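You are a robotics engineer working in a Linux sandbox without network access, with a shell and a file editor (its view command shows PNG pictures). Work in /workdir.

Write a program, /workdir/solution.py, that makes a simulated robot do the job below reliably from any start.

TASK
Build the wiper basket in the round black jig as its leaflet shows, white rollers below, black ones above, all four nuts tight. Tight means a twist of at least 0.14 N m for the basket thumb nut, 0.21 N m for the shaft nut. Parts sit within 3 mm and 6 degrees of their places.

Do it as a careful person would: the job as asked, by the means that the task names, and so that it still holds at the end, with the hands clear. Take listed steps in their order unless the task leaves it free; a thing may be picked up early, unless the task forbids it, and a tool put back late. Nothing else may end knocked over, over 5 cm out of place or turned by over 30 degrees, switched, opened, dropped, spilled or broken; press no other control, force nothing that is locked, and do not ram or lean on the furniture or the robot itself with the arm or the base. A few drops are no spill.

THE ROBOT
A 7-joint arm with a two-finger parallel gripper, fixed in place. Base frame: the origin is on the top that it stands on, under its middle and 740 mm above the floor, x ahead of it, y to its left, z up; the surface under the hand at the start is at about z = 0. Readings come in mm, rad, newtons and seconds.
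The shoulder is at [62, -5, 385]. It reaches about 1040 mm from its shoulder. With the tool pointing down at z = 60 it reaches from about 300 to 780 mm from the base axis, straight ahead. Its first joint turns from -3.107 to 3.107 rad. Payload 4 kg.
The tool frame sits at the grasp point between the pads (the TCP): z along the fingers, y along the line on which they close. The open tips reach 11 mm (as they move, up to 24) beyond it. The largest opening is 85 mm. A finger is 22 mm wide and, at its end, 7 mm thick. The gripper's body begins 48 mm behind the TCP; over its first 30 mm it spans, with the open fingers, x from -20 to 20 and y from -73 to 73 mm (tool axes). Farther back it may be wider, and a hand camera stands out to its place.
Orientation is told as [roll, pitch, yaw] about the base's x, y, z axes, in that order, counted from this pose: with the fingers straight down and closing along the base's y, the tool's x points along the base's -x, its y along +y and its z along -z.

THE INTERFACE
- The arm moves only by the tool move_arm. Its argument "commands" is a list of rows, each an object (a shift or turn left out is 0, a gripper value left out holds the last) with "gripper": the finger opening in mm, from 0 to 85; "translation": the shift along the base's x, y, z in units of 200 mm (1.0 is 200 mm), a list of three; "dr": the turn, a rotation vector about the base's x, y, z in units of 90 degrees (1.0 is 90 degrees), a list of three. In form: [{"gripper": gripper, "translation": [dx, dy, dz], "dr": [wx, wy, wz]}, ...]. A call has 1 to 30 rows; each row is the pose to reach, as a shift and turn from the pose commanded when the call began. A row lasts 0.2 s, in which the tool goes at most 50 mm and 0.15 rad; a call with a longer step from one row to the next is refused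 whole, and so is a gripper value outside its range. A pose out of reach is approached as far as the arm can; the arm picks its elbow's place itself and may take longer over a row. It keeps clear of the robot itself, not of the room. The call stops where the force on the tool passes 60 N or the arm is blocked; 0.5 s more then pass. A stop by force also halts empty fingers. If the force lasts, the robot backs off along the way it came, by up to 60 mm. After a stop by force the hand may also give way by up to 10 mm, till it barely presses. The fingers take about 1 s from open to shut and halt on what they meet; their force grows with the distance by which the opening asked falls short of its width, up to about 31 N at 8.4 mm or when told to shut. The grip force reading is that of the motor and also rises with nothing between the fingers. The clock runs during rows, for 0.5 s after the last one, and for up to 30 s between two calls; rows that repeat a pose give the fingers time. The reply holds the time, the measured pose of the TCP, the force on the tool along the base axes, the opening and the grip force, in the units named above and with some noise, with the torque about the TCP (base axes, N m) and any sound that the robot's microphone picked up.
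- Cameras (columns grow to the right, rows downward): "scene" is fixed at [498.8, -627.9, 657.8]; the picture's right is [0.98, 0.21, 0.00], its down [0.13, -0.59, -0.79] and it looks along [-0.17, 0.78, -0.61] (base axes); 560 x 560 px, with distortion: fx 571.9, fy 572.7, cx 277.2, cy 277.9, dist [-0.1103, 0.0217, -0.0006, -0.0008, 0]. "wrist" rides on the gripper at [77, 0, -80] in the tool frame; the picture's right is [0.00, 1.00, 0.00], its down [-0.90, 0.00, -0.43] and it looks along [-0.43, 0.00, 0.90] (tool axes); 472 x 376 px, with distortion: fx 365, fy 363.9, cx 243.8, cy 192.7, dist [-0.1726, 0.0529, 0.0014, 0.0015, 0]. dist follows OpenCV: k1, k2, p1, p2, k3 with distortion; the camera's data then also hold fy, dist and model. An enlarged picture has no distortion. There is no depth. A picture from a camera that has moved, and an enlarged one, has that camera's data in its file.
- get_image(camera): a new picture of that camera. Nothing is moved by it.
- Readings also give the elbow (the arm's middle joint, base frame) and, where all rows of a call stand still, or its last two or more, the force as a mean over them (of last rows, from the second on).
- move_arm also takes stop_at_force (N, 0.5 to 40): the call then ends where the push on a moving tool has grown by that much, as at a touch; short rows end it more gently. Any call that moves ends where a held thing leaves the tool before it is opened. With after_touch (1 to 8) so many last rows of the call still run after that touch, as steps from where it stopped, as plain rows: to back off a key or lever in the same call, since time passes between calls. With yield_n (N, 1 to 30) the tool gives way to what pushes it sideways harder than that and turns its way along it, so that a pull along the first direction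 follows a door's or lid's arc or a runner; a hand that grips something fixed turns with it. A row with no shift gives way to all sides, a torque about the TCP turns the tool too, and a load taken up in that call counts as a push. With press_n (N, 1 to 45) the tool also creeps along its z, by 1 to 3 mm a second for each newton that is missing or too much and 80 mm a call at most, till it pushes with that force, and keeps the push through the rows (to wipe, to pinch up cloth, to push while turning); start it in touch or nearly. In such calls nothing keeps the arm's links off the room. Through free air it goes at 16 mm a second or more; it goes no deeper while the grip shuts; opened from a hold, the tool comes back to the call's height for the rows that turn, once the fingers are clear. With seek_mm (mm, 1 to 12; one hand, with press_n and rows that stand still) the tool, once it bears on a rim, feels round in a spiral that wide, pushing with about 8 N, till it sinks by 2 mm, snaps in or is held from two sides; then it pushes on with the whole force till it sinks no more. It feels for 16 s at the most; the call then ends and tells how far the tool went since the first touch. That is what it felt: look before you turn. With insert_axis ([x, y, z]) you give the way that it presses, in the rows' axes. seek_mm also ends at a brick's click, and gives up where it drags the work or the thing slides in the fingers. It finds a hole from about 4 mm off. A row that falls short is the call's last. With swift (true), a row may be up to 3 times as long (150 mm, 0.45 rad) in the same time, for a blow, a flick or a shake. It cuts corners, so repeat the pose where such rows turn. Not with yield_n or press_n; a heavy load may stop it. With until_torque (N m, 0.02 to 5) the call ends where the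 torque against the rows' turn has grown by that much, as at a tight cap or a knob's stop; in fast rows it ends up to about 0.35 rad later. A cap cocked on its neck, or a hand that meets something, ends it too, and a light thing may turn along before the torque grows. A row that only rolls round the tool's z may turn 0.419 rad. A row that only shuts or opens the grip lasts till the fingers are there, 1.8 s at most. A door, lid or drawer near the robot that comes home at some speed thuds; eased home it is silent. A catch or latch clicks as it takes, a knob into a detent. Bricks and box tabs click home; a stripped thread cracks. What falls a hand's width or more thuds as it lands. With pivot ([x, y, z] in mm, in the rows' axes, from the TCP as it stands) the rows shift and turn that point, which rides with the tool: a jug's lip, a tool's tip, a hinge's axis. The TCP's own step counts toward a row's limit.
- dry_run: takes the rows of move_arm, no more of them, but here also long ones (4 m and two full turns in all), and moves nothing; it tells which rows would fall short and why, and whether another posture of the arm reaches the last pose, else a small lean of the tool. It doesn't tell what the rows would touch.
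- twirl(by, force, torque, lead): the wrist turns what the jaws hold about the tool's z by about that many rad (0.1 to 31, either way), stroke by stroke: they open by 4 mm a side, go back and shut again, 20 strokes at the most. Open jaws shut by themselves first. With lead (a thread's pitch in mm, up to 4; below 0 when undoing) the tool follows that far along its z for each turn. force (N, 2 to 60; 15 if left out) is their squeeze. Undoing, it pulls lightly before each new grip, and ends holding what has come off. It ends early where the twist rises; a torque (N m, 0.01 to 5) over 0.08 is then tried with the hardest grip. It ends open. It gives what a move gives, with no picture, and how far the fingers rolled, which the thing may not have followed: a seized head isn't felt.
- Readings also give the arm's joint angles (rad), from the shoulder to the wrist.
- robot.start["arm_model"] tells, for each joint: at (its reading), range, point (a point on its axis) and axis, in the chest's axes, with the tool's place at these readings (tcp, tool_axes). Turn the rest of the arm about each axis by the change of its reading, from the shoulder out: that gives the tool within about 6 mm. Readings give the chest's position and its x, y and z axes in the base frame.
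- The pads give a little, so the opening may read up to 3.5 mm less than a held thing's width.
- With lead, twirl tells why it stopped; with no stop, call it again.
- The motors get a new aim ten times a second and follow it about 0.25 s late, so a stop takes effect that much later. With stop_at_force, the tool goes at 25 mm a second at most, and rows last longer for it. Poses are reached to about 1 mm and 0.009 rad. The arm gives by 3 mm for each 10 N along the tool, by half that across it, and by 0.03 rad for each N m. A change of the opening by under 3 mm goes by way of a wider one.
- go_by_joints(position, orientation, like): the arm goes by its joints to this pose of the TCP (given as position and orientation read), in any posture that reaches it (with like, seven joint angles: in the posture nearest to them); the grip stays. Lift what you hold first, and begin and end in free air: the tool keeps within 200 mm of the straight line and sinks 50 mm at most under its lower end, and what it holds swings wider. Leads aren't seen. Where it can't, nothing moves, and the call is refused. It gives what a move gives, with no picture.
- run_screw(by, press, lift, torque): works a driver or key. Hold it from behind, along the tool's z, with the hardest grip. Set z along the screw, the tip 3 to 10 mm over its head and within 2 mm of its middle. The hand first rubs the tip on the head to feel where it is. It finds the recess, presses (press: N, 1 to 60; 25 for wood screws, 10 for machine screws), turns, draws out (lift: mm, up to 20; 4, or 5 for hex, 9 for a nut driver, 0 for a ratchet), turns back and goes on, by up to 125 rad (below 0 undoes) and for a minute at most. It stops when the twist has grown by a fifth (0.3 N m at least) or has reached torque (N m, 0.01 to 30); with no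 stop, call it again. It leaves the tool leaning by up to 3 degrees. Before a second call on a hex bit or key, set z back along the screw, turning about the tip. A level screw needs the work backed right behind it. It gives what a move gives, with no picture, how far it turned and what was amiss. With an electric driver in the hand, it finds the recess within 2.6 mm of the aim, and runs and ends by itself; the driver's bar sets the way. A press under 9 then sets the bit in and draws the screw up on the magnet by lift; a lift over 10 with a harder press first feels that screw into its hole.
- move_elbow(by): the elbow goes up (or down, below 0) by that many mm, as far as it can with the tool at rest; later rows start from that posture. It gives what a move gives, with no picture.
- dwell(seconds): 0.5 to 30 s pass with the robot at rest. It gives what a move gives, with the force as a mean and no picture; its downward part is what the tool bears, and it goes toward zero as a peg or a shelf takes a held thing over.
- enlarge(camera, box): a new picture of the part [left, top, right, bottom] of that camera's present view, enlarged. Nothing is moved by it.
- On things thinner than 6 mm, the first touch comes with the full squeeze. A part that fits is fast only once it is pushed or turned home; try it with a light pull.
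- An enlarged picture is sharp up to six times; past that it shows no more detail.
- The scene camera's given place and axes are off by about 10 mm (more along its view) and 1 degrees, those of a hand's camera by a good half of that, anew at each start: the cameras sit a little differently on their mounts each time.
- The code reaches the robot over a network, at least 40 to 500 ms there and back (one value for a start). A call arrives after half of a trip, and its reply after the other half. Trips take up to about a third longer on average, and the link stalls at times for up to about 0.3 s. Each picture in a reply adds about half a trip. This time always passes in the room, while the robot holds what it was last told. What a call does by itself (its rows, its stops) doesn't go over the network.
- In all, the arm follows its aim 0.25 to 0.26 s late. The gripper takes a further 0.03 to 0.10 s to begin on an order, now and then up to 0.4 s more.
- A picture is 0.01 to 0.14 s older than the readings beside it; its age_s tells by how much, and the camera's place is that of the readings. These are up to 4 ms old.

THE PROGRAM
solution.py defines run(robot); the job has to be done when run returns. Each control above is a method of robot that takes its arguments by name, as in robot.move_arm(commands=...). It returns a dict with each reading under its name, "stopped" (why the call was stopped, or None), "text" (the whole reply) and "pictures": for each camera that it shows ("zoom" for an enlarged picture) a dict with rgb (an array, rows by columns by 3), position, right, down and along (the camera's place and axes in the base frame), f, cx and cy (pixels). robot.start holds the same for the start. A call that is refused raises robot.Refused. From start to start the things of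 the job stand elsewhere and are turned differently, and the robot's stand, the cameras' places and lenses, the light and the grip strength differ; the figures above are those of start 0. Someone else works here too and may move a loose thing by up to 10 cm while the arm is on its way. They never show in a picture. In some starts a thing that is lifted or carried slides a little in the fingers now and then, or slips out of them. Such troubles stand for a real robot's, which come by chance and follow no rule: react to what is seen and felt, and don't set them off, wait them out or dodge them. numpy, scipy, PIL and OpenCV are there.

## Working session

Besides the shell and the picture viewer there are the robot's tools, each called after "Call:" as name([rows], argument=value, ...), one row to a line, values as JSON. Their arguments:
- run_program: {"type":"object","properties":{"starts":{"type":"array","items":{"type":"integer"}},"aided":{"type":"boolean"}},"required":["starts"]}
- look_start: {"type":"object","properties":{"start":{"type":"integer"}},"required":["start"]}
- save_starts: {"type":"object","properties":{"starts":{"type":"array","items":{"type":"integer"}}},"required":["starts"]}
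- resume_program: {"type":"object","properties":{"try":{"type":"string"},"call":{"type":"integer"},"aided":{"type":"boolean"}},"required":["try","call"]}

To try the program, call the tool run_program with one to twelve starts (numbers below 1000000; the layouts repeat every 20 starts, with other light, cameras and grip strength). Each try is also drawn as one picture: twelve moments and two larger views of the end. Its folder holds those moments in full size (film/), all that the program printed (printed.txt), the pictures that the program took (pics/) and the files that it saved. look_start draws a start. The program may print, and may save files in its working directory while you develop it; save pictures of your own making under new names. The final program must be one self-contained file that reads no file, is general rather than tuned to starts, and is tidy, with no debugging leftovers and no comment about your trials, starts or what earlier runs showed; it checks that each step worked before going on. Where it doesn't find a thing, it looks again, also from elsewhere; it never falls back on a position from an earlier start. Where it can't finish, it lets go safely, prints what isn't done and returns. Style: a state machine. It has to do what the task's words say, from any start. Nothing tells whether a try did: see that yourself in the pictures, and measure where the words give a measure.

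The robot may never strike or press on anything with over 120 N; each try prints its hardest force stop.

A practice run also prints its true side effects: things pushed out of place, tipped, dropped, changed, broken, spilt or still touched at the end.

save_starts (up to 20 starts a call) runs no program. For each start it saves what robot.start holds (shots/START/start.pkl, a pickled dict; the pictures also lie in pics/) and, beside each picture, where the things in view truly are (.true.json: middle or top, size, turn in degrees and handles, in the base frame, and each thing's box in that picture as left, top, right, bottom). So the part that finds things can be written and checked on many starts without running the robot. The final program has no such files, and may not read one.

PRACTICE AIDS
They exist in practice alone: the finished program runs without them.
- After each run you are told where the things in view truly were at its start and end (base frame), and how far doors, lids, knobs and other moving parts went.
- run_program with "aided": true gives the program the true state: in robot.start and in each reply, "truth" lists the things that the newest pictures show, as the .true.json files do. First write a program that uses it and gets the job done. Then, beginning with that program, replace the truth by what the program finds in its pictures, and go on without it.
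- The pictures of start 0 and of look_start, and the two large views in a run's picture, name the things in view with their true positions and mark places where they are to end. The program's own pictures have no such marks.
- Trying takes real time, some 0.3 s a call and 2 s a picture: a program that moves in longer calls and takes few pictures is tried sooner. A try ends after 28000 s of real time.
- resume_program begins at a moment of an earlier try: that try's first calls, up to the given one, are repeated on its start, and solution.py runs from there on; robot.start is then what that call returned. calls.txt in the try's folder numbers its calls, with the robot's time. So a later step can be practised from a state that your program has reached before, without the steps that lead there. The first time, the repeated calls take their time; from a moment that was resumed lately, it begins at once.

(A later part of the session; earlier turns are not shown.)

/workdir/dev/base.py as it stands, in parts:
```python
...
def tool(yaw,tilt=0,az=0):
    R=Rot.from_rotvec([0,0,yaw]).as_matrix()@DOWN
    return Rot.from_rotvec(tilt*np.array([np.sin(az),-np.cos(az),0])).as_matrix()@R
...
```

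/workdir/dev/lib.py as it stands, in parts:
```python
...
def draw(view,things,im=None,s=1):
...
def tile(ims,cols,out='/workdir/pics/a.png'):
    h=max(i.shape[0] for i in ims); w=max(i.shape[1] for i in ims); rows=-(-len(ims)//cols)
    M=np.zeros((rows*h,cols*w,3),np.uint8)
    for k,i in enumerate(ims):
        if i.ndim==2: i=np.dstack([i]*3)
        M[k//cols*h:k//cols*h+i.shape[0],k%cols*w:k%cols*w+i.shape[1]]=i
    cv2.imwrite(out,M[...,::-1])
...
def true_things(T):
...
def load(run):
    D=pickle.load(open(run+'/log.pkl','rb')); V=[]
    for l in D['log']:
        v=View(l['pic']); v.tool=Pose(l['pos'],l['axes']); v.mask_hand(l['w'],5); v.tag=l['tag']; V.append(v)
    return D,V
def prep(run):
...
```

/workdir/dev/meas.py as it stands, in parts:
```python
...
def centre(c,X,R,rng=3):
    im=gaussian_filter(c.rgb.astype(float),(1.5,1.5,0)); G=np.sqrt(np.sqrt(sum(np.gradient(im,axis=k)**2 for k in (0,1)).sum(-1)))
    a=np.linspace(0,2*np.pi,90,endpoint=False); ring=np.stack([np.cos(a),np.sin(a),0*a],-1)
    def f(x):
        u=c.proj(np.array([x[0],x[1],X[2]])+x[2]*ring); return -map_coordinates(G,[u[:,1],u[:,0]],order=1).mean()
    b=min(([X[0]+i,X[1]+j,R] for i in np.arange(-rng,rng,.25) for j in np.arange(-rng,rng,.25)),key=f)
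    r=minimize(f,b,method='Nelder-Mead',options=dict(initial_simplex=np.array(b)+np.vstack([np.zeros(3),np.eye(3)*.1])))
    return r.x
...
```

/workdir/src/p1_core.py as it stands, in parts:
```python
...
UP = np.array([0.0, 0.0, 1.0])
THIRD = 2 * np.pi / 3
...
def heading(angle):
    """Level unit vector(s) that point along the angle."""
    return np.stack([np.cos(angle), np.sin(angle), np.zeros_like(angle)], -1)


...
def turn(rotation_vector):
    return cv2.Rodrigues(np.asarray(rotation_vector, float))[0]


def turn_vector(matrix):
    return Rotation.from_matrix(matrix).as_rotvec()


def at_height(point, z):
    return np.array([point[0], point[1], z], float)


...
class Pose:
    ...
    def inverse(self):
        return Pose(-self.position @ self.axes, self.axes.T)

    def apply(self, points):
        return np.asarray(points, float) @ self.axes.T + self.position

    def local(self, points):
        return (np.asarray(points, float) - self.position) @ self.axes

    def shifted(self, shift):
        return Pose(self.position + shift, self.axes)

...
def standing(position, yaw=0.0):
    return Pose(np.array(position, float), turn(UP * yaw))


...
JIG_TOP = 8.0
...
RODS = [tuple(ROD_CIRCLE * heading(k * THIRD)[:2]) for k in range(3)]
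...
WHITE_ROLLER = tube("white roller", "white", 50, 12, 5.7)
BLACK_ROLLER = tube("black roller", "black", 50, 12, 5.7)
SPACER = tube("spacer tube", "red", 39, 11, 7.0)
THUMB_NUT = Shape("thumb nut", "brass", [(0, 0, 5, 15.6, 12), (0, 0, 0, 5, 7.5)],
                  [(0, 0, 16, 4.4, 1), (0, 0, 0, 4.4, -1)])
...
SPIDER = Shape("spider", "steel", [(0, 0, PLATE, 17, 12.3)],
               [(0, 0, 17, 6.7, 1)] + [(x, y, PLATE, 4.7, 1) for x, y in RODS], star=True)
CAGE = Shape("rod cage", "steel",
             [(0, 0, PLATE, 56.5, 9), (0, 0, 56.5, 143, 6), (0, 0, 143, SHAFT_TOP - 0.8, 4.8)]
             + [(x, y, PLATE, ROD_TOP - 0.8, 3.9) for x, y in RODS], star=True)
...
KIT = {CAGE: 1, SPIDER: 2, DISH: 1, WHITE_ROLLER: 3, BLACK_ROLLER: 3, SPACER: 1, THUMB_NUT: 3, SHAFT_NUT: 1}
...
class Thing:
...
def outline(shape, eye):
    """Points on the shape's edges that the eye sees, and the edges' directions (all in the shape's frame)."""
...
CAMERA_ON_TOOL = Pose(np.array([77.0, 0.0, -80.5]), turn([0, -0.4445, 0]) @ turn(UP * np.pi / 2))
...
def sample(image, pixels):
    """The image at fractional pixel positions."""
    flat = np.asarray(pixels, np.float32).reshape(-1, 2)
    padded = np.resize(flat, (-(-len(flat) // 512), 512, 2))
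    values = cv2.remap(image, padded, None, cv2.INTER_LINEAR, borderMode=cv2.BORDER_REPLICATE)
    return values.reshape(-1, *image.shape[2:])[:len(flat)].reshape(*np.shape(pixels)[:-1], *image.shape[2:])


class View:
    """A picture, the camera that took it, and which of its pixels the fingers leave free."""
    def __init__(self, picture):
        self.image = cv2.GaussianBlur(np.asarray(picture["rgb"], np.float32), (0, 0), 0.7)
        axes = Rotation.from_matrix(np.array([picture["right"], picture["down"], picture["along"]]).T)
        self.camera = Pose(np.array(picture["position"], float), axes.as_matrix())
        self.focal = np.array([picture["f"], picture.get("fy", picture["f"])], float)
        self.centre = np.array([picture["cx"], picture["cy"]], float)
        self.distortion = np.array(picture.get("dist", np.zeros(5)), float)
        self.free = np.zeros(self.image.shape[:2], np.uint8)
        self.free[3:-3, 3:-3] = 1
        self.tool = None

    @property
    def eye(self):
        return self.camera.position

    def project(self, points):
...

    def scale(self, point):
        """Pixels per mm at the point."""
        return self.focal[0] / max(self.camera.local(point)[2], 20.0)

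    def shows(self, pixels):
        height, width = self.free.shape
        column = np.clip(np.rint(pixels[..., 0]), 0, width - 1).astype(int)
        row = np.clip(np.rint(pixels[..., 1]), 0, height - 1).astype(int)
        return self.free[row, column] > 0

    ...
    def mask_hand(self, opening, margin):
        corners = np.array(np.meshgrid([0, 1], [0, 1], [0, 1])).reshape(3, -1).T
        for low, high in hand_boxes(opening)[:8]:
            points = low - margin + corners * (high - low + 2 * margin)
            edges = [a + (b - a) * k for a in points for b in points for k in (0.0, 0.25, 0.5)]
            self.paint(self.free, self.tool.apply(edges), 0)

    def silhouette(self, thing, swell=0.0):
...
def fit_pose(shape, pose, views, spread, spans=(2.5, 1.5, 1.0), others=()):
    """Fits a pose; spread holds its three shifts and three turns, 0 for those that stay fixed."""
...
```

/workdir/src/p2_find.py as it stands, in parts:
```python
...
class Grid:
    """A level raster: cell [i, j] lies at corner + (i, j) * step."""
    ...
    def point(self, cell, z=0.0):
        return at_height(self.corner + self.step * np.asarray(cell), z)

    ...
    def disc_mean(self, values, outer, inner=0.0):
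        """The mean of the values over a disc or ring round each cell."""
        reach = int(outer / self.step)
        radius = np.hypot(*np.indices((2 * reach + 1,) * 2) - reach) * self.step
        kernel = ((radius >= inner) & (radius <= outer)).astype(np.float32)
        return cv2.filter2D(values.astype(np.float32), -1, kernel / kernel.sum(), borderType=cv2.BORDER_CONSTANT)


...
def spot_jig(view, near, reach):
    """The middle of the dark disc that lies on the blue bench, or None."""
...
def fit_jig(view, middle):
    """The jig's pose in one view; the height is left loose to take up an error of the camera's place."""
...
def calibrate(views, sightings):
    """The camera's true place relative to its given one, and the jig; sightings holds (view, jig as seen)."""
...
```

```bash
cd /workdir && python3 - <<'E'
s=open('src/p1_core.py').read()
s=s.replace('''        self.tool = None

    @property
    def eye(self):''','''        self.tool = None
        self.colours = {}

    @property
    def eye(self):''')
s=s.replace('''    def scale(self, point):''','''    def rectify(self, image, grid, z):
        """The image as it falls on the grid's cells at height z, and which of these cells are in view."""
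        to_camera = np.column_stack([self.camera.axes[1] * grid.step, self.camera.axes[0] * grid.step,
                                     self.camera.local(grid.point((0, 0), z))])
        lens = np.array([[self.focal[0], 0, self.centre[0]], [0, self.focal[1], self.centre[1]], [0, 0, 1]])
        maps = cv2.initUndistortRectifyMap(lens, self.distortion, np.linalg.inv(to_camera), np.eye(3),
                                           (grid.count, grid.count), cv2.CV_32FC1)
        return cv2.remap(image, *maps, cv2.INTER_LINEAR), cv2.remap(self.free, *maps, cv2.INTER_NEAREST) > 0

    def sort_colours(self, bench_colour):
        """Sorts the pixels by colour, with the bench's known blue as the measure of the light."""
        balanced = self.image / bench_colour.astype(np.float32) * np.float32([0.86, 1.0, 1.17])
        red, green, blue = np.moveaxis(np.log(balanced + 0.05), 2, 0)
        blueness, greenness, light = blue - red, green - (red + blue) / 2, balanced.mean(2)
        bench = (blueness > 0.14) & (blueness < 0.62) & (np.abs(greenness) < 0.09)
        lit = light[bench & (light > 0.5)]
        light = light / (np.median(lit) if len(lit) > 5000 else 1.0)
        plain = (np.abs(blueness) < 0.2) & (np.abs(greenness) < 0.12)
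        self.colours = {"bench": bench & (light > 0.3),
                        "white": plain & (light > 0.6),
                        "black": (np.abs(blueness) < 0.3) & (np.abs(greenness) < 0.15) & (light < 0.62),
                        "steel": plain & (light > 0.25),
                        "red": (blueness < -0.35) & (greenness < -0.15),
                        "brass": (blueness < -0.3) & (greenness > 0.06),
                        "blue": (blueness > 0.55) & (greenness < -0.08)}

    def scale(self, point):''')
open('src/p1_core.py','w').write(s)
E
cat > src/p2b_parts.py <<'E'
def bench_colour(views, jig):
    """The bench's colour, from round the jig."""
    ring = np.vstack([jig + radius * heading(np.arange(0, 2 * np.pi, 0.1)) for radius in range(90, 200, 20)])
    seen = [sample(view.image, pixels)[view.shows(pixels)] for view in views for pixels in [view.project(ring)]]
    return np.median(np.vstack(seen), axis=0)


class Overlay:
    """Several views laid over each other on a grid; what lies at the chosen height comes into focus."""

    def __init__(self, views, grid):
        self.views, self.grid = views, grid
        self.edge_levels = {}

    def mean(self, measure):
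        total, count = 0, 0
        for view in self.views:
            values, seen = measure(view)
            total, count = total + values * seen, count + seen
        return total / np.maximum(count, 1).astype(np.float32)

    def colour(self, name, z):
        return self.mean(lambda view: view.rectify(view.colours[name].astype(np.float32), self.grid, z))

    def edges(self, z):
        """Each cell's edge as a complex number: its strength (0 to 1) and twice the angle of its normal."""
        def measure(view):
            image, seen = view.rectify(view.image, self.grid, z)
            along_x, along_y = (cv2.Sobel(image, -1, *order, scale=1 / 8) for order in ((0, 1), (1, 0)))
            summed = np.ones((1, 3), np.float32)
            edge = (cv2.transform(along_x ** 2 - along_y ** 2, summed) + 2j * cv2.transform(along_x * along_y, summed))
            faint = (0.06 * (cv2.transform(image, summed / 3) + 30)) ** 2
            return edge / (np.abs(edge) + faint), seen

        if z not in self.edge_levels:
            self.edge_levels[z] = self.mean(measure)
        return self.edge_levels[z]

    def likely_poses(self, shape, stance, period, count):
        """The places and turns at which the shape's outline from above best matches the edges."""
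        points, tangents = outline(shape, stance.local(UP * 1e4))
        points, tangents = stance.apply(points), tangents @ stance.axes.T
        level = np.abs(tangents[:, 2]) < 0.8
        points, normals = points[level], np.angle(tangents[level, 1] - 1j * tangents[level, 0])
        heights = 4 * np.rint(points[:, 2] / 4).astype(int)
        reach = np.linalg.norm(points[:, :2], axis=1).max()
        coloured = self.grid.disc_mean(self.colour(shape.colour, np.bincount(heights).argmax()), 0.7 * reach) > 0.25
        border = int(reach / self.grid.step) + 2
        cells = np.argwhere(coloured[border:-border, border:-border]) + border
        flat = cells @ [self.grid.count, 1]
        best, best_yaw = np.zeros(len(cells)), np.zeros(len(cells))
        for yaw in np.arange(0, period - 0.01, 3.5 / reach) if period else [0.0]:
            offsets = np.rint((points @ turn(UP * yaw).T)[:, :2] / self.grid.step).astype(int) @ [self.grid.count, 1]
            match = sum((self.edges(z).ravel()[flat + offset] * np.complex64(np.exp(-2j * (normal + yaw)))).real
                        for z, offset, normal in zip(heights, offsets, normals)) / len(points)
            best_yaw[match > best] = yaw
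            best = np.maximum(best, match)
        poses = []
        while len(poses) < count and len(best) and best.max() > 0.12:
            k = np.argmax(best)
            poses.append(standing(self.grid.point(cells[k]), best_yaw[k]) @ stance)
            best[np.linalg.norm(cells - cells[k], axis=1) * self.grid.step < 14] = 0
        return poses


def lying(shape):
    """The shape on its side along x, with its middle over the origin."""
    return Pose(np.array([-shape.height / 2, 0, shape.radius]), turn([0, np.pi / 2, 0]))


def stances(shape):
    """The ways in which the shape may rest, each with the turn after which it looks the same again."""
    found = [(standing(np.zeros(3)), THIRD if shape.star else 0)]
    if shape.reversible:
        found += [(standing(UP * JIG_TOP), 0), (lying(shape), np.pi)]
    return found


def best_views(views, point, count):
    showing = [view for view in views if view.shows(view.project(point))]
    return sorted(showing, key=lambda view: np.linalg.norm(view.eye - point))[:count]


def colour_share(thing, views):
    """The share of the thing's picture that has its colour."""
    masks = [view.silhouette(thing, -1.5) & (view.free > 0) for view in views]
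    return sum(view.colours[thing.shape.colour][mask].sum() for view, mask in zip(views, masks)) / max(
        sum(mask.sum() for mask in masks), 1)


def check_part(shape, pose, views):
    views = best_views(views, pose.apply(UP * shape.height / 2), 4)
    thing = fit_pose(shape, pose, views, (2, 2, 0.3, 0, 0, 0.05), (3, 2, 1.2))
    thing.edge, thing.col = thing.score, colour_share(thing, views)
    thing.score *= min(thing.col / (0.4 if shape.colour == "steel" else 0.7), 1.0)
    return thing


def candidates(views, grid):
    overlay = Overlay(views, grid)
    return [check_part(shape, pose, views) for shape, count in KIT.items() for stance, period in stances(shape)
            for pose in overlay.likely_poses(shape, stance, period, count + 4)]
E
sed -i "s#p\[1-4\]\*#p[1-4]*#" dev/lib.py
cat > dev/t5.py <<'E'
exec(open('dev/lib.py').read())
for run in sys.argv[1:]:
    D,V,j,m=prep(run); b=bench_colour(V,j.pose.position)
    for v in V: v.sort_colours(b)
    t=time.time(); C=candidates(V,Grid(j.pose.position,520,1.5)); print(run,'time',time.time()-t)
    T=true_things(D['truth'])
    for s in KIT:
        c=sorted([x for x in C if x.shape is s],key=lambda x:-x.score)[:KIT[s]+3]
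        print('%14s'%s.name,' | '.join('%.2f(%.2f,%.2f) %s d%.0f'%(x.score,x.edge,x.col,'L' if x.pose.lean>1 else 'z%.0f'%x.pose.position[2],min([np.linalg.norm(x.middle-t.middle) for t in T if t.shape is s]+[999])) for x in c))
pal={'bench':(90,140,200),'steel':(130,130,130),'white':(255,255,255),'black':(40,40,40),'red':(255,0,0),'brass':(255,200,0),'blue':(0,0,255)}
ims=[]
for v in V[:12]:
    im=np.zeros(v.image.shape,np.uint8); im[:]=(0,160,0)
    for k in ['steel','white','black','red','brass','blue','bench']: im[v.colours[k]]=pal[k]
    ims.append(im)
tile(ims,4)
E
python3 dev/t5.py runs/009_start0 runs/009_start1 runs/009_start2 runs/009_start3
```

```text
runs/009_start0 time 29.967555046081543
      rod cage 0.68(0.68,0.79) z0 d1 | 0.37(0.37,0.59) z0 d217 | 0.33(0.33,0.62) z-0 d151 | 0.27(0.27,0.48) z0 d12
        spider 0.87(0.87,0.97) z-0 d1 | 0.86(0.86,0.99) z0 d1 | 0.39(0.39,0.85) z-0 d150 | 0.21(0.21,0.56) z-0 d723 | 0.18(0.18,0.50) z-0 d696
 spreader dish 0.87(0.87,0.96) z0 d1 | 0.21(0.21,0.92) z0 d589 | 0.21(0.21,0.78) z0 d207 | 0.19(0.19,0.64) z-0 d15
  white roller 0.83(0.83,1.00) z-0 d0 | 0.74(0.74,0.97) z0 d1 | 0.69(0.69,1.00) z8 d8 | 0.66(0.66,0.94) z0 d1 | 0.52(0.52,0.95) L d618 | 0.47(0.47,0.96) z8 d8
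  black roller 0.87(0.87,0.87) z0 d0 | 0.82(0.82,0.94) z0 d0 | 0.79(0.79,0.93) z-0 d1 | 0.47(0.47,0.94) z8 d8 | 0.44(0.44,0.85) z8 d8 | 0.32(0.32,0.93) z8 d8
   spacer tube 0.87(0.87,0.94) z-0 d1 | 0.41(0.41,0.89) z8 d8 | 0.23(0.26,0.61) L d427 | 0.22(0.33,0.46) z8 d435
     thumb nut 0.88(0.88,0.94) z-0 d1 | 0.84(0.84,1.00) z-0 d1 | 0.84(0.84,0.97) z-0 d1 | 0.10(0.30,0.23) z-0 d306 | 0.08(0.22,0.27) z0 d500 | 0.08(0.17,0.32) z-0 d428
     shaft nut 0.75(0.75,1.00) z0 d1 | 0.18(0.18,0.91) z-0 d317 | 0.16(0.16,0.86) z-0 d374 | 0.13(0.13,0.88) z-0 d347
runs/009_start1 time 26.120326042175293
      rod cage 0.75(0.75,0.54) z-0 d1 | 0.32(0.32,0.58) z-0 d143 | 0.28(0.28,0.49) z-0 d144 | 0.18(0.18,0.51) z0 d176
        spider 0.91(0.91,0.99) z-0 d1 | 0.90(0.90,0.96) z-0 d1 | 0.43(0.43,0.80) z-0 d143 | 0.26(0.30,0.34) z-0 d659 | 0.25(0.25,0.61) z0 d475
 spreader dish 0.89(0.89,0.93) z-0 d1 | 0.27(0.27,0.67) z-0 d198 | 0.25(0.25,0.62) z0 d211 | 0.19(0.19,0.72) z0 d14
  white roller 0.83(0.83,0.90) z8 d1 | 0.74(0.74,0.92) z0 d0 | 0.70(0.70,0.96) z0 d0 | 0.63(0.63,0.99) L d217 | 0.49(0.49,0.86) z0 d8 | 0.48(0.48,1.00) L d210
  black roller 0.89(0.89,0.86) z0 d0 | 0.83(0.83,1.00) z8 d1 | 0.67(0.67,1.00) L d0 | 0.49(0.49,0.97) L d374 | 0.44(0.44,0.84) z8 d8 | 0.44(0.44,1.00) z0 d8
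   spacer tube 0.88(0.88,0.93) z0 d1 | 0.38(0.38,0.89) z8 d9 | 0.14(0.16,0.61) L d8 | 0.12(0.18,0.49) L d629
     thumb nut 0.94(0.94,0.97) z-0 d0 | 0.91(0.91,0.91) z0 d0 | 0.87(0.87,0.98) z0 d1 | 0.20(0.39,0.36) z0 d400 | 0.11(0.36,0.22) z0 d313 | 0.05(0.23,0.16) z0 d228
     shaft nut 0.74(0.74,1.00) z0 d0 | 0.27(0.27,0.98) z0 d723 | 0.25(0.25,1.00) z-0 d748 | 0.18(0.18,1.00) z-0 d626
runs/009_start2 time 21.96769094467163
      rod cage 0.81(0.81,0.45) z-0 d10 | 0.27(0.27,0.51) z-0 d209 | 0.26(0.26,0.53) z-0 d189 | 0.15(0.15,0.73) z-0 d349
        spider 0.91(0.91,0.93) z-0 d8 | 0.90(0.90,0.96) z-0 d8 | 0.40(0.40,0.75) z-0 d207 | 0.26(0.26,0.41) z0 d193 | 0.24(0.24,0.44) z0 d201
 spreader dish 0.86(0.86,0.96) z-0 d7 | 0.30(0.30,0.73) z0 d13 | 0.23(0.23,0.62) z0 d173 | 0.13(0.20,0.27) z-0 d412
  white roller 0.57(0.57,1.00) L d7 | 0.57(0.57,1.00) L d314 | 0.52(0.52,0.95) z-0 d7 | 0.50(0.50,0.96) z-0 d6 | 0.49(0.49,0.84) z8 d14 | 0.46(0.46,0.89) z8 d11
  black roller 0.52(0.52,0.78) z-0 d6 | 0.47(0.51,0.65) z-0 d6 | 0.42(0.42,0.71) z8 d11 | 0.41(0.50,0.57) z8 d12 | 0.34(0.34,0.92) L d9 | 0.26(0.26,0.93) z-0 d382
   spacer tube 0.49(0.49,0.88) z-0 d8 | 0.20(0.46,0.30) z8 d230 | 0.16(0.27,0.42) L d765 | 0.14(0.24,0.42) L d763
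     thumb nut 0.59(0.59,0.88) z-0 d6 | 0.54(0.54,0.97) z-0 d7 | 0.54(0.54,0.93) z-0 d7 | 0.16(0.31,0.36) z-0 d226 | 0.11(0.37,0.21) z0 d347 | 0.06(0.25,0.17) z0 d62
     shaft nut 0.60(0.60,0.99) z-0 d7 | 0.22(0.22,1.00) z-0 d613 | 0.15(0.24,0.46) z-0 d17 | 0.08(0.20,0.27) z-0 d227
runs/009_start3 time 24.32756996154785
      rod cage 0.71(0.71,0.67) z-0 d1 | 0.33(0.33,0.69) z-0 d136 | 0.27(0.27,0.61) z-0 d222 | 0.16(0.16,0.51) z0 d560
        spider 0.88(0.88,0.96) z-0 d1 | 0.86(0.86,0.99) z0 d1 | 0.38(0.38,0.89) z-0 d137 | 0.20(0.20,0.55) z0 d429 | 0.19(0.19,0.50) z0 d46
 spreader dish 0.86(0.86,0.94) z-0 d1 | 0.31(0.31,0.79) z-0 d512 | 0.23(0.23,0.67) z0 d180 | 0.18(0.18,0.79) z0 d15
  white roller 0.84(0.84,0.89) z8 d1 | 0.77(0.77,0.92) z0 d1 | 0.76(0.76,0.95) z0 d1 | 0.68(0.68,0.91) z8 d9 | 0.56(0.56,0.98) L d153 | 0.55(0.55,0.93) z8 d10
  black roller 0.88(0.88,0.98) z0 d1 | 0.87(0.87,0.91) z0 d1 | 0.65(0.65,0.90) z8 d1 | 0.39(0.39,0.88) z8 d9 | 0.35(0.35,0.95) z8 d9 | 0.32(0.32,0.93) z0 d8
   spacer tube 0.84(0.84,0.95) z-0 d1 | 0.34(0.34,0.89) z8 d10 | 0.18(0.35,0.36) z8 d351 | 0.15(0.29,0.37) z0 d355
     thumb nut 0.87(0.87,1.00) z0 d1 | 0.86(0.86,1.00) z-0 d0 | 0.84(0.84,0.85) z0 d0 | 0.12(0.35,0.24) z-0 d264 | 0.09(0.16,0.39) z0 d373 | 0.07(0.26,0.18) z-0 d232
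     shaft nut 0.81(0.81,1.00) z0 d1 | 0.29(0.29,0.98) z0 d624 | 0.23(0.23,0.89) z-0 d480 | 0.21(0.21,1.00) z-0 d540
```

View /workdir/pics/a.png

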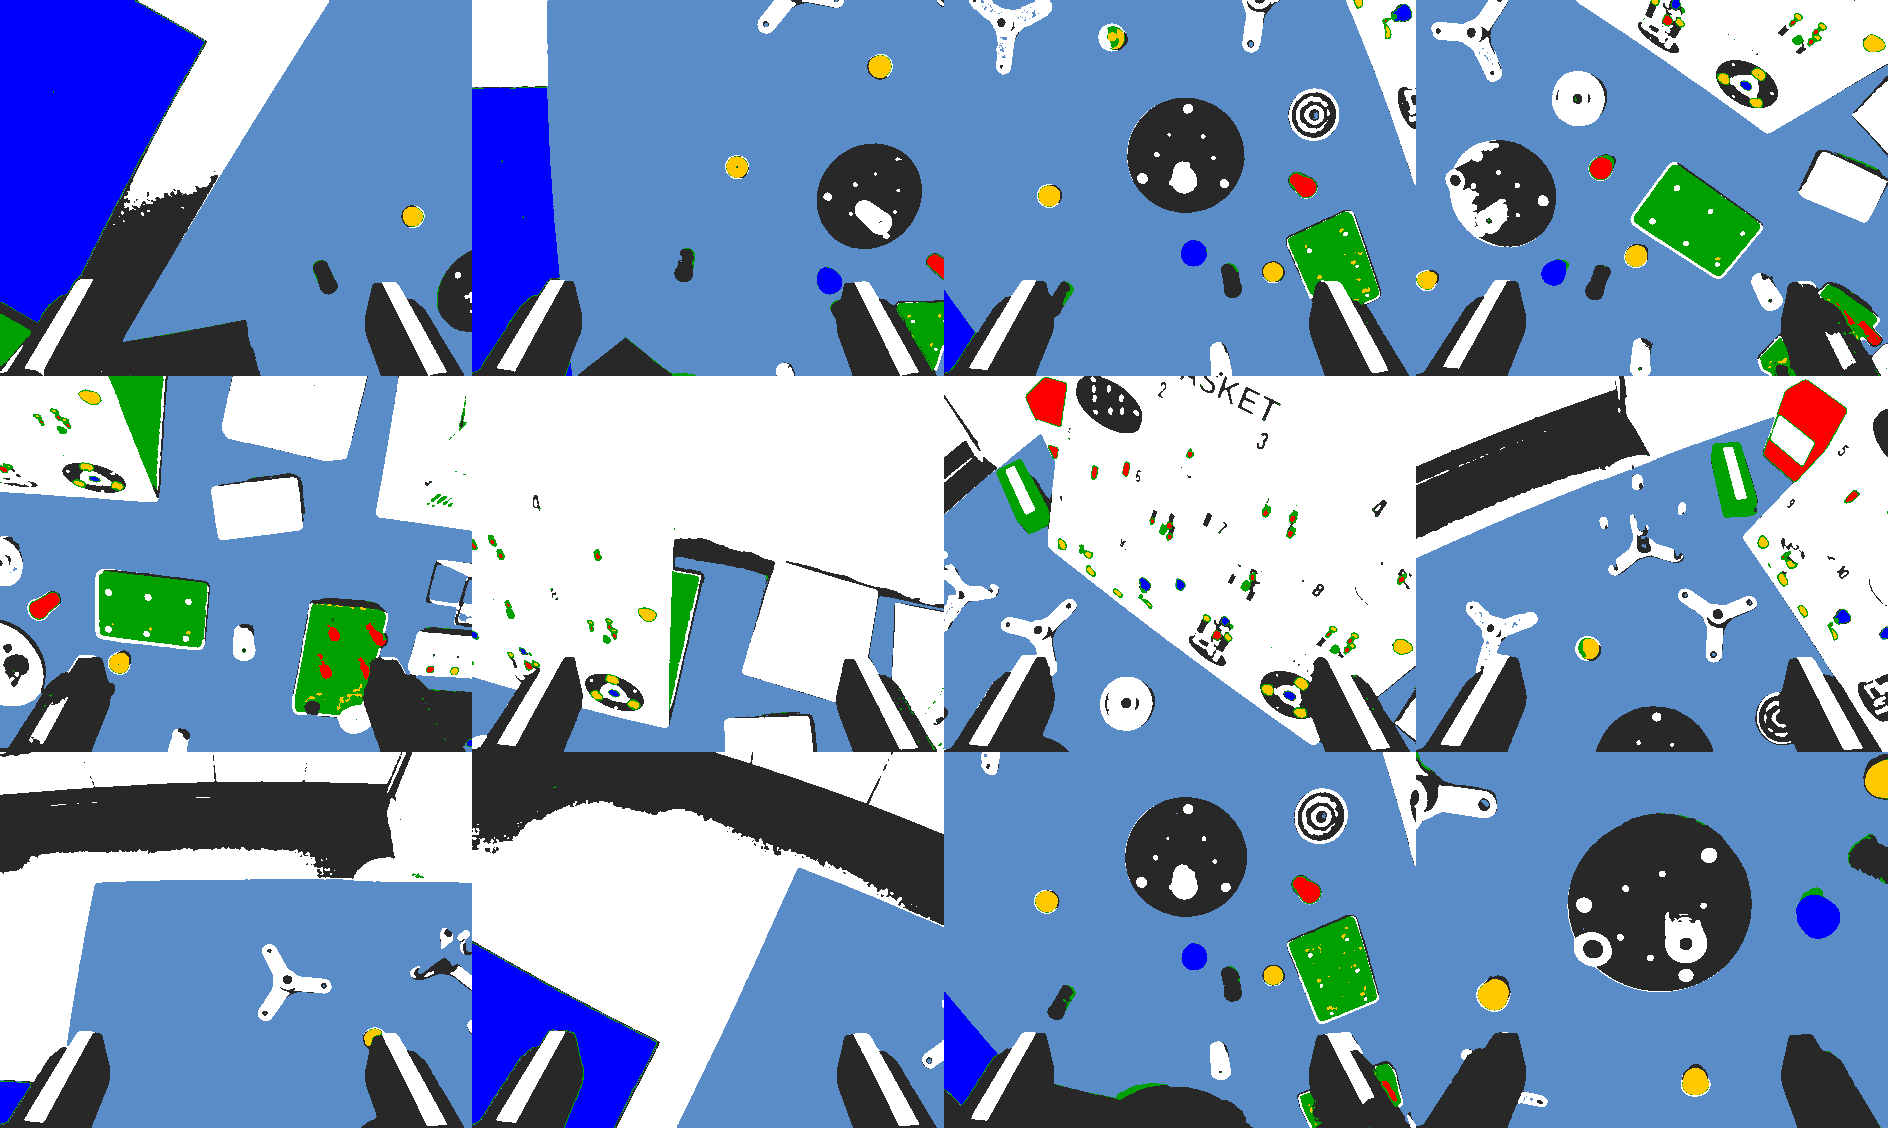

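```bash
cd /workdir && cut -c1-420 runs/008_start19/printed.txt | grep -v servo | tail -42; python3 - <<'E'
import pickle
L=pickle.load(open('runs/006_start19/log.pkl','rb'))
print([(i,l['tag'],round(l['p'][2]),l['w']) for i,l in enumerate(L)])
E
cat runs/009_start2/calls.txt | head -8
```

```text
CAGE
  at [ 1.4 -0.4  1.4]
  grip 11.4 36.1 [-0.4, 0.3, 0.3] None
  weigh [-0.02, -0.09, -4.45] [0.01, 0.02, -0.02] 11.4
go [474.6 163.3 146. ] n 3 real 1.4 t 28.4 p [474.8, 163.6, 158.6] F [-0.2, -0.3, -2.4] T [0.02, 0.02, -0.02] w 11.4 gf 36.4 q [0.478, 0.564, 0.091, 2.152, 0.033, 0.131, -0.204] stop stopped in row 3: the force on the tool changed by as much as was asked; the commanded pose now lies on the row's line, as far along as the tool got rerr [ 0.001  0.002 -0.003]
  weigh [-0.2, -0.17, -2.71] [-0.02, 0.05, -0.01] 11.4
  grip 40.9 0.3 [0.3, -0.4, -0.2] None
  truth [('rod cag', [482.0, 155.0, 85.0], 0)]
  at [0.4 0.8 0.2]
  grip 23.3 35.4 [-1.2, -0.4, 0.0] None
  weigh [0.07, -0.13, -0.47] [0.02, -0.05, 0.01] 23.3
go [486.9 209.7 168. ] n 2 real 2.6 t 50.4 p [485.6, 210.6, 167.3] F [0.2, 0.0, 0.3] T [0.03, 0.0, 0.03] w 23.3 gf 36.0 q [0.45, 0.682, -0.012, 1.731, 0.014, 0.726, -0.094] stop None rerr [ 0.001 -0.003 -0.001]
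go [486.5 209.6 157.7] n 5 real 3.0 t 56.9 p [486.7, 210.3, 161.3] F [-0.5, 0.6, -0.8] T [-0.06, -0.07, -0.01] w 23.3 gf 35.8 q [0.445, 0.696, -0.016, 1.728, 0.014, 0.719, -0.087] stop stopped in row 5: the force on the tool changed by as much as was asked; the commanded pose now lies on the row's line, as far along as the tool got rerr [ 0.002  0.002 -0.   ]
  weigh [-0.1, 0.23, 0.26] [-0.07, -0.02, 0.01] 23.3
TW 3 real 13.857006311416626 t 67.2 p [485.2, 209.4, 160.6] F [-0.3, 0.5, -0.2] T [0.04, -0.02, 0.0] w 35.3 gf 0.0 q [0.923, 0.798, 0.754, 1.761, -0.7, 0.869, -2.468] stop None [0.002, -0.004, 0.522] 3.002 2 : 2
[('basket thumb nut', [486.0, 210.0, 140.0], 135.0, 0)]
TW 6.3 real 34.84464764595032 t 99.1 p [483.9, 209.4, 158.9] F [-0.8, 0.6, -0.6] T [0.02, -0.06, 0.02] w 35.3 gf 0.0 q [0.916, 0.796, 0.742, 1.765, -0.698, 0.864, -2.484] stop None [0.007, -0.002, 0.506] 6.301 3 : 3
[('basket thumb nut', [486.0, 210.0, 139.0], 134.0, 0)]
TW 31 real 72.7076210975647 t 170.2 p [486.3, 209.3, 156.4] F [-0.3, -0.1, -1.0] T [0.02, -0.01, 0.02] w 35.3 gf 0.0 q [0.983, 0.845, 0.86, 1.77, -0.803, 0.911, -2.936] stop None [0.003, -0.007, -0.03] 16.232 6 : 6
[('basket thumb nut', [486.0, 209.0, 136.0], -77.0, 0)]
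TW 31 real 78.91468334197998 t 234.4 p [486.4, 208.5, 154.6] F [-0.2, -0.7, -0.1] T [0.02, -0.01, 0.01] w 35.3 gf 0.2 q [0.763, 0.738, 0.485, 1.765, -0.489, 0.752, -1.709] stop the twist at the wrist rose to the torque asked for [-0.005, -0.011, 1.454] 11.903 6 : 6
stopped: the twist at the wrist rose to the torque asked for
[('basket thumb nut', [486.0, 209.0, 134.0], -52.0, 0)]
  grip 35.3 0.0 [-0.1, 1.0, -0.4] None
  truth [('rod cag', [482.0, 155.0, 85.0], 0), ('basket ', [486.0, 209.0, 134.0], 0)]
  at [-0.6  0.2 -0.5]
  grip 27.9 35.8 [0.6, 0.9, 0.5] None
  weigh [0.17, 0.13, -0.12] [-0.01, 0.02, -0.05] 27.9
go [474.6 163.3 204. ] n 1 real 1.3 t 255.9 p [474.9, 163.0, 205.0] F [0.7, 0.8, -0.4] T [-0.02, -0.01, 0.01] w 27.9 gf 35.8 q [0.4, 0.565, 0.037, 1.805, -0.023, 0.768, 0.017] stop None rerr [ 0.001  0.003 -0.001]
go [474.8 163.  193.9] n 5 real 2.7 t 259.1 p [474.9, 163.0, 197.3] F [-0.3, 0.0, -0.1] T [0.04, 0.01, -0.01] w 27.9 gf 36.3 q [0.391, 0.583, 0.03, 1.805, -0.026, 0.757, 0.031] stop stopped in row 5: the force on the tool changed by as much as was asked; the commanded pose now lies on the row's line, as far along as the tool got rerr [0. 0. 0.]
  weigh [-1.14, -0.45, 0.49] [0.0, 0.02, 0.02] 27.9
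TW 3 real 14.56958556175232 t 269.3 p [474.8, 162.4, 196.2] F [0.5, -0.3, 0.0] T [0.01, -0.02, 0.0] w 41.0 gf 0.1 q [0.883, 0.686, 0.787, 1.833, -0.618, 0.885, -2.423] stop None [0.0, -0.002, 0.522] 3.002 2 : 2
[('shaft nut', [474.0, 162.0, 173.0], 45.0, 0)]
TW 6.3 real 39.24176621437073 t 301.4 p [473.1, 162.0, 195.2] F [0.0, -0.1, 0.4] T [0.03, 0.0, 0.01] w 41.0 gf 0.0 q [0.869, 0.679, 0.766, 1.84, -0.613, 0.874, -2.443] stop None [0.007, -0.002, 0.503] 6.301 3 : 3
[('shaft nut', [474.0, 163.0, 171.0], 44.0, 0)]
TW 31 real 75.90590810775757 t 361.4 p [473.3, 163.3, 193.2] F [-0.6, -0.1, 0.8] T [0.02, -0.02, 0.02] w 41.0 gf 0.1 q [0.983, 0.75, 0.942, 1.84, -0.73, 0.941, -3.047] stop None [-0.014, -0.007, -0.196] 13.265 5 : 5
[('shaft nut', [474.0, 163.0, 168.0], 4.0, 0)]
TW 31 real 95.81149482727051 t 441.7 p [473.9, 163.8, 191.1] F [-1.2, 0.7, 0.2] T [0.02, -0.02, -0.03] w 41.0 gf 0.0 q [0.777, 0.644, 0.593, 1.833, -0.471, 0.81, -1.789] stop the twist at the wrist rose to the torque asked for [-0.005, 0.007, 1.297] 15.149 7 : 7
stopped: the twist at the wrist rose to the torque asked for
[('shaft nut', [474.0, 163.0, 164.0], -141.0, 0)]
  grip 36.4 0.0 [0.2, 0.1, -0.3] None
  truth [('rod cag', [482.0, 155.0, 85.0], 0), ('basket ', [485.0, 209.0, 134.0], 0), ('shaft n', [474.0, 163.0, 164.0], 0)]
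[(0, 'held', 229, 11.6), (1, 'over', 161, 11.6), (2, 'done', 236, 40.6), (3, 'held', 226, 23.8), (4, 'over', 198, 23.8), (5, 'done', 236, 33.6), (6, 'held', 224, 23.9), (7, 'over', 198, 23.9), (8, 'done', 235, 34.4), (9, 'held', 222, 23.5), (10, 'over', 198, 23.5), (11, 'done', 236, 33.6), (12, 'held', 222, 23.9), (13, 'over', 198, 23.9), (14, 'rods', 171, 23.9), (15, 'done', 235, 34.3), (16, 'held', 225, 22.1), (17, 'over', 212, 22.1), (18, 'done', 235, 31.6), (19, 'held', 222, 23.1), (20, 'over', 198, 0.0), (21, 'done', 236, 33.8), (22, 'held', 225, 23.2), (23, 'over', 198, 23.2), (24, 'done', 234, 34.4), (25, 'held', 225, 23.9), (26, 'over', 198, 23.9), (27, 'done', 236, 33.4), (28, 'held', 222, 24.1), (29, 'over', 198, 24.1), (30, 'rods', 171, 24.1), (31, 'done', 234, 34.4), (32, 'held', 224, 23.0)]
1 3.1 s move_arm
2 4.0 s move_elbow
3 7.2 s move_arm
4 7.2 s get_image
5 9.2 s move_arm
6 9.3 s get_image
7 11.3 s move_arm
8 11.4 s get_image
```

```bash
cd /workdir && cat > dev/t6.py <<'E'
exec(open('dev/lib.py').read())
L=[l for l in pickle.load(open('runs/004_start19/log.pkl','rb')) if l['tag']=='jig']
V=[View(l['pic']) for l in L]
for v in V: v.tool=v.camera@CAMERA_ON_TOOL.inverse(); v.mask_hand(85,5)
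m,j=calibrate(V,[(v,fit_jig(v,spot_jig(v,np.array([480,160,0.]),60))) for v in V]); print(m.position,j.pose.position,np.degrees(j.pose.yaw))
L=pickle.load(open('runs/006_start19/log.pkl','rb'))
cage=Thing(CAGE,standing(j.pose.position+8*UP,np.radians(75.2)))
seq=[(CAGE,None,8,132)]+[(WHITE_ROLLER,k,13,58) for k in range(3)]+[(SPIDER,None,64.5,30.5),(SPACER,None,81.5,45)]+[(BLACK_ROLLER,k,69.5,58) for k in range(3)]+[(SPIDER,None,120.5,30.5),(THUMB_NUT,0,125.5,28)]
i=-1; placed=[]; ims=[]
for n,l in enumerate(L):
    v=View(l['pic']); v.tool=Pose(l['p'],l['R']); v.camera=v.camera@m; v.mask_hand(l['w'],0.5)
    if l['tag']=='held': i+=1
    s,k,z,off=seq[i]
    seat=standing(at_height(cage.pose.apply([*RODS[k],0]) if k is not None else cage.pose.position,z),cage.pose.yaw)
    th=[]; txt=''
    if l['tag']!='done':
        if s is CAGE: g=standing(l['p']-140*UP,np.radians(82.3 if l['tag']=='held' else 75.2))
        else:
            g=standing(l['p']+off*v.tool.axes[:,2],cage.pose.yaw)
            if s is SPIDER and l['tag']=='held': g=standing(g.position,v.tool.yaw)
        h=fit_pose(s,g,[v],(1.5,1.5,1.0,.02,.02,.05),(3,2,1.2,.8)); th.append(h)
        txt+='held d(tool) %s rot %s %.2f'%(((h.pose.position-g.position)@v.tool.axes).round(1),(turn_vector(h.pose.axes@g.axes.T)@v.tool.axes).round(3),h.score)
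    else:
        sc=[fit_pose(s,seat.shifted(UP*dz),[v],(.5,.5,.7,0,0,.01),(1.5,1),placed) for dz in (0,4,8,20)]
        txt+='seat '+str([round(x.score,2) for x in sc])+str((sc[0].pose.position-seat.position).round(1)); placed.append(Thing(s,seat)); th.append(sc[0])
    if placed and l['tag']!='held':
        c=fit_pose(CAGE,cage.pose,[v],(1,1,0,0,0,.02),(1.5,1,.8),placed[1:]+([h] if l['tag']!='done' else [])); th.append(c)
        txt+='  cage %s %.3f %.2f'%((c.pose.position-cage.pose.position)[:2].round(2),c.pose.yaw-cage.pose.yaw,c.score)
    print(n,l['tag'],s.name,txt)
    if n in (0,1,4,5,13,15,17,23,24,29,31,32):
        v.image*=(0.6+0.4*v.free)[...,None]; ims.append(draw(v,th))
tile(ims,4)
E
python3 dev/t6.py
```

```text
[-3.533 -1.205 -7.945] [474.36  163.187   0.   ] -44.79290277556011
0 held rod cage held d(tool) [2.  0.4 0.9] rot [-0.005  0.008 -0.003] 0.72
1 over rod cage held d(tool) [-0.3 -0.1 -0.3] rot [ 0.001 -0.014 -0.014] 0.74
2 done rod cage seat [0.68, 0.68, 0.61, 0.37][-0.5  0.1  0.3]  cage [-0.63  0.09] 0.007 0.68
3 held white roller held d(tool) [ 1.7 -0.2 -0.2] rot [ 0.006 -0.     0.   ] 0.80
4 over white roller held d(tool) [ 1.7  0.5 -0.1] rot [0.001 0.003 0.   ] 0.77  cage [-0.05 -0.15] 0.005 0.77
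5 done white roller seat [0.87, 0.53, 0.31, 0.27][ 1.   0.3 -0.1]  cage [0.48 0.19] -0.008 0.68
6 held white roller held d(tool) [ 1.4 -0.6  0.1] rot [ 0.01  -0.002  0.   ] 0.77
7 over white roller held d(tool) [1.2 0.6 0.1] rot [0.005 0.002 0.   ] 0.76  cage [0.37 1.11] -0.004 0.74
8 done white roller seat [0.82, 0.4, 0.38, 0.3][-0.2  0.9 -0.3]  cage [-0.61  0.58] -0.013 0.66
9 held white roller held d(tool) [0.4 0.2 0.1] rot [-0.008 -0.011  0.   ] 0.74
10 over white roller held d(tool) [ 0.5 -0.1  0.2] rot [-0.004 -0.01   0.   ] 0.74  cage [-0.62 -0.07] -0.011 0.83
11 done white roller seat [0.87, 0.34, 0.27, 0.32][ 1.1  0.4 -0.2]  cage [ 0.07 -0.05] 0.008 0.69
12 held spider held d(tool) [ 1.3 -0.5  0.4] rot [-0.002 -0.004  0.001] 0.27
13 over spider held d(tool) [ 1.  -0.7  0.4] rot [ 0.015 -0.006  0.034] 0.43  cage [ 0.6  -0.23] 0.016 0.62
14 rods spider held d(tool) [ 1.4 -0.5  1. ] rot [0.012 0.011 0.032] 0.48  cage [0.51 0.28] 0.005 0.62
15 done spider seat [0.62, 0.59, 0.22, 0.19][-0.2  0.1  0. ]  cage [0.06 0.29] -0.004 0.40
16 held spacer tube held d(tool) [ 0.1 -0.3  0.8] rot [-0.003 -0.017  0.   ] 0.84
17 over spacer tube held d(tool) [0.5 0.  1.2] rot [-0.003 -0.021 -0.   ] 0.79  cage [0.39 0.26] 0.007 0.45
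18 done spacer tube seat [0.54, 0.44, 0.44, 0.27][ 0.2 -0.  -0.1]  cage [0.53 0.67] -0.004 0.40
19 held black roller held d(tool) [-0.5  0.8 -0.1] rot [ 0.001 -0.    -0.   ] 0.38
20 over black roller held d(tool) [ 0.2 -0.2  0. ] rot [-0. -0.  0.] 0.13  cage [0.69 0.32] -0.006 0.56
21 done black roller seat [0.08, 0.12, 0.15, 0.08][-0.1  0.   0. ]  cage [0.52 0.5 ] -0.009 0.54
22 held black roller held d(tool) [ 1.3  0.4 -0.2] rot [-0.007  0.006  0.   ] 0.73
23 over black roller held d(tool) [ 0.6  1.  -0.2] rot [-0.007  0.006  0.   ] 0.83  cage [0.18 0.99] -0.007 0.56
24 done black roller seat [0.72, 0.4, 0.38, 0.26][-0.2  0.5 -0.4]  cage [0.01 0.88] -0.005 0.54
25 held black roller held d(tool) [ 1.  -0.1  0.8] rot [-0.006 -0.005 -0.   ] 0.91
26 over black roller held d(tool) [0.9 0.  0.7] rot [-0.001 -0.005 -0.   ] 0.91  cage [-0.16  0.19] -0.005 0.61
27 done black roller seat [0.71, 0.39, 0.38, 0.34][ 0.3 -0.7 -0.5]  cage [ 0.31 -0.42] -0.001 0.46
28 held spider held d(tool) [-0.1 -0.1  0.1] rot [0.    0.007 0.001] 0.35
29 over spider held d(tool) [-0.1 -0.  -0.5] rot [ 0.007  0.001 -0.005] 0.78  cage [ 0.62 -0.63] 0.013 0.38
30 rods spider held d(tool) [ 0.3  0.1 -0.4] rot [ 0.002  0.001 -0.007] 0.70  cage [ 0.49 -0.42] -0.003 0.39
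31 done spider seat [0.72, 0.32, 0.25, 0.11][ 0.5  0.4 -0.4]  cage [ 0.47 -0.14] 0.007 0.38
32 held thumb nut held d(tool) [0.4 0.4 0.5] rot [ 0.002  0.006 -0.   ] 0.82
```

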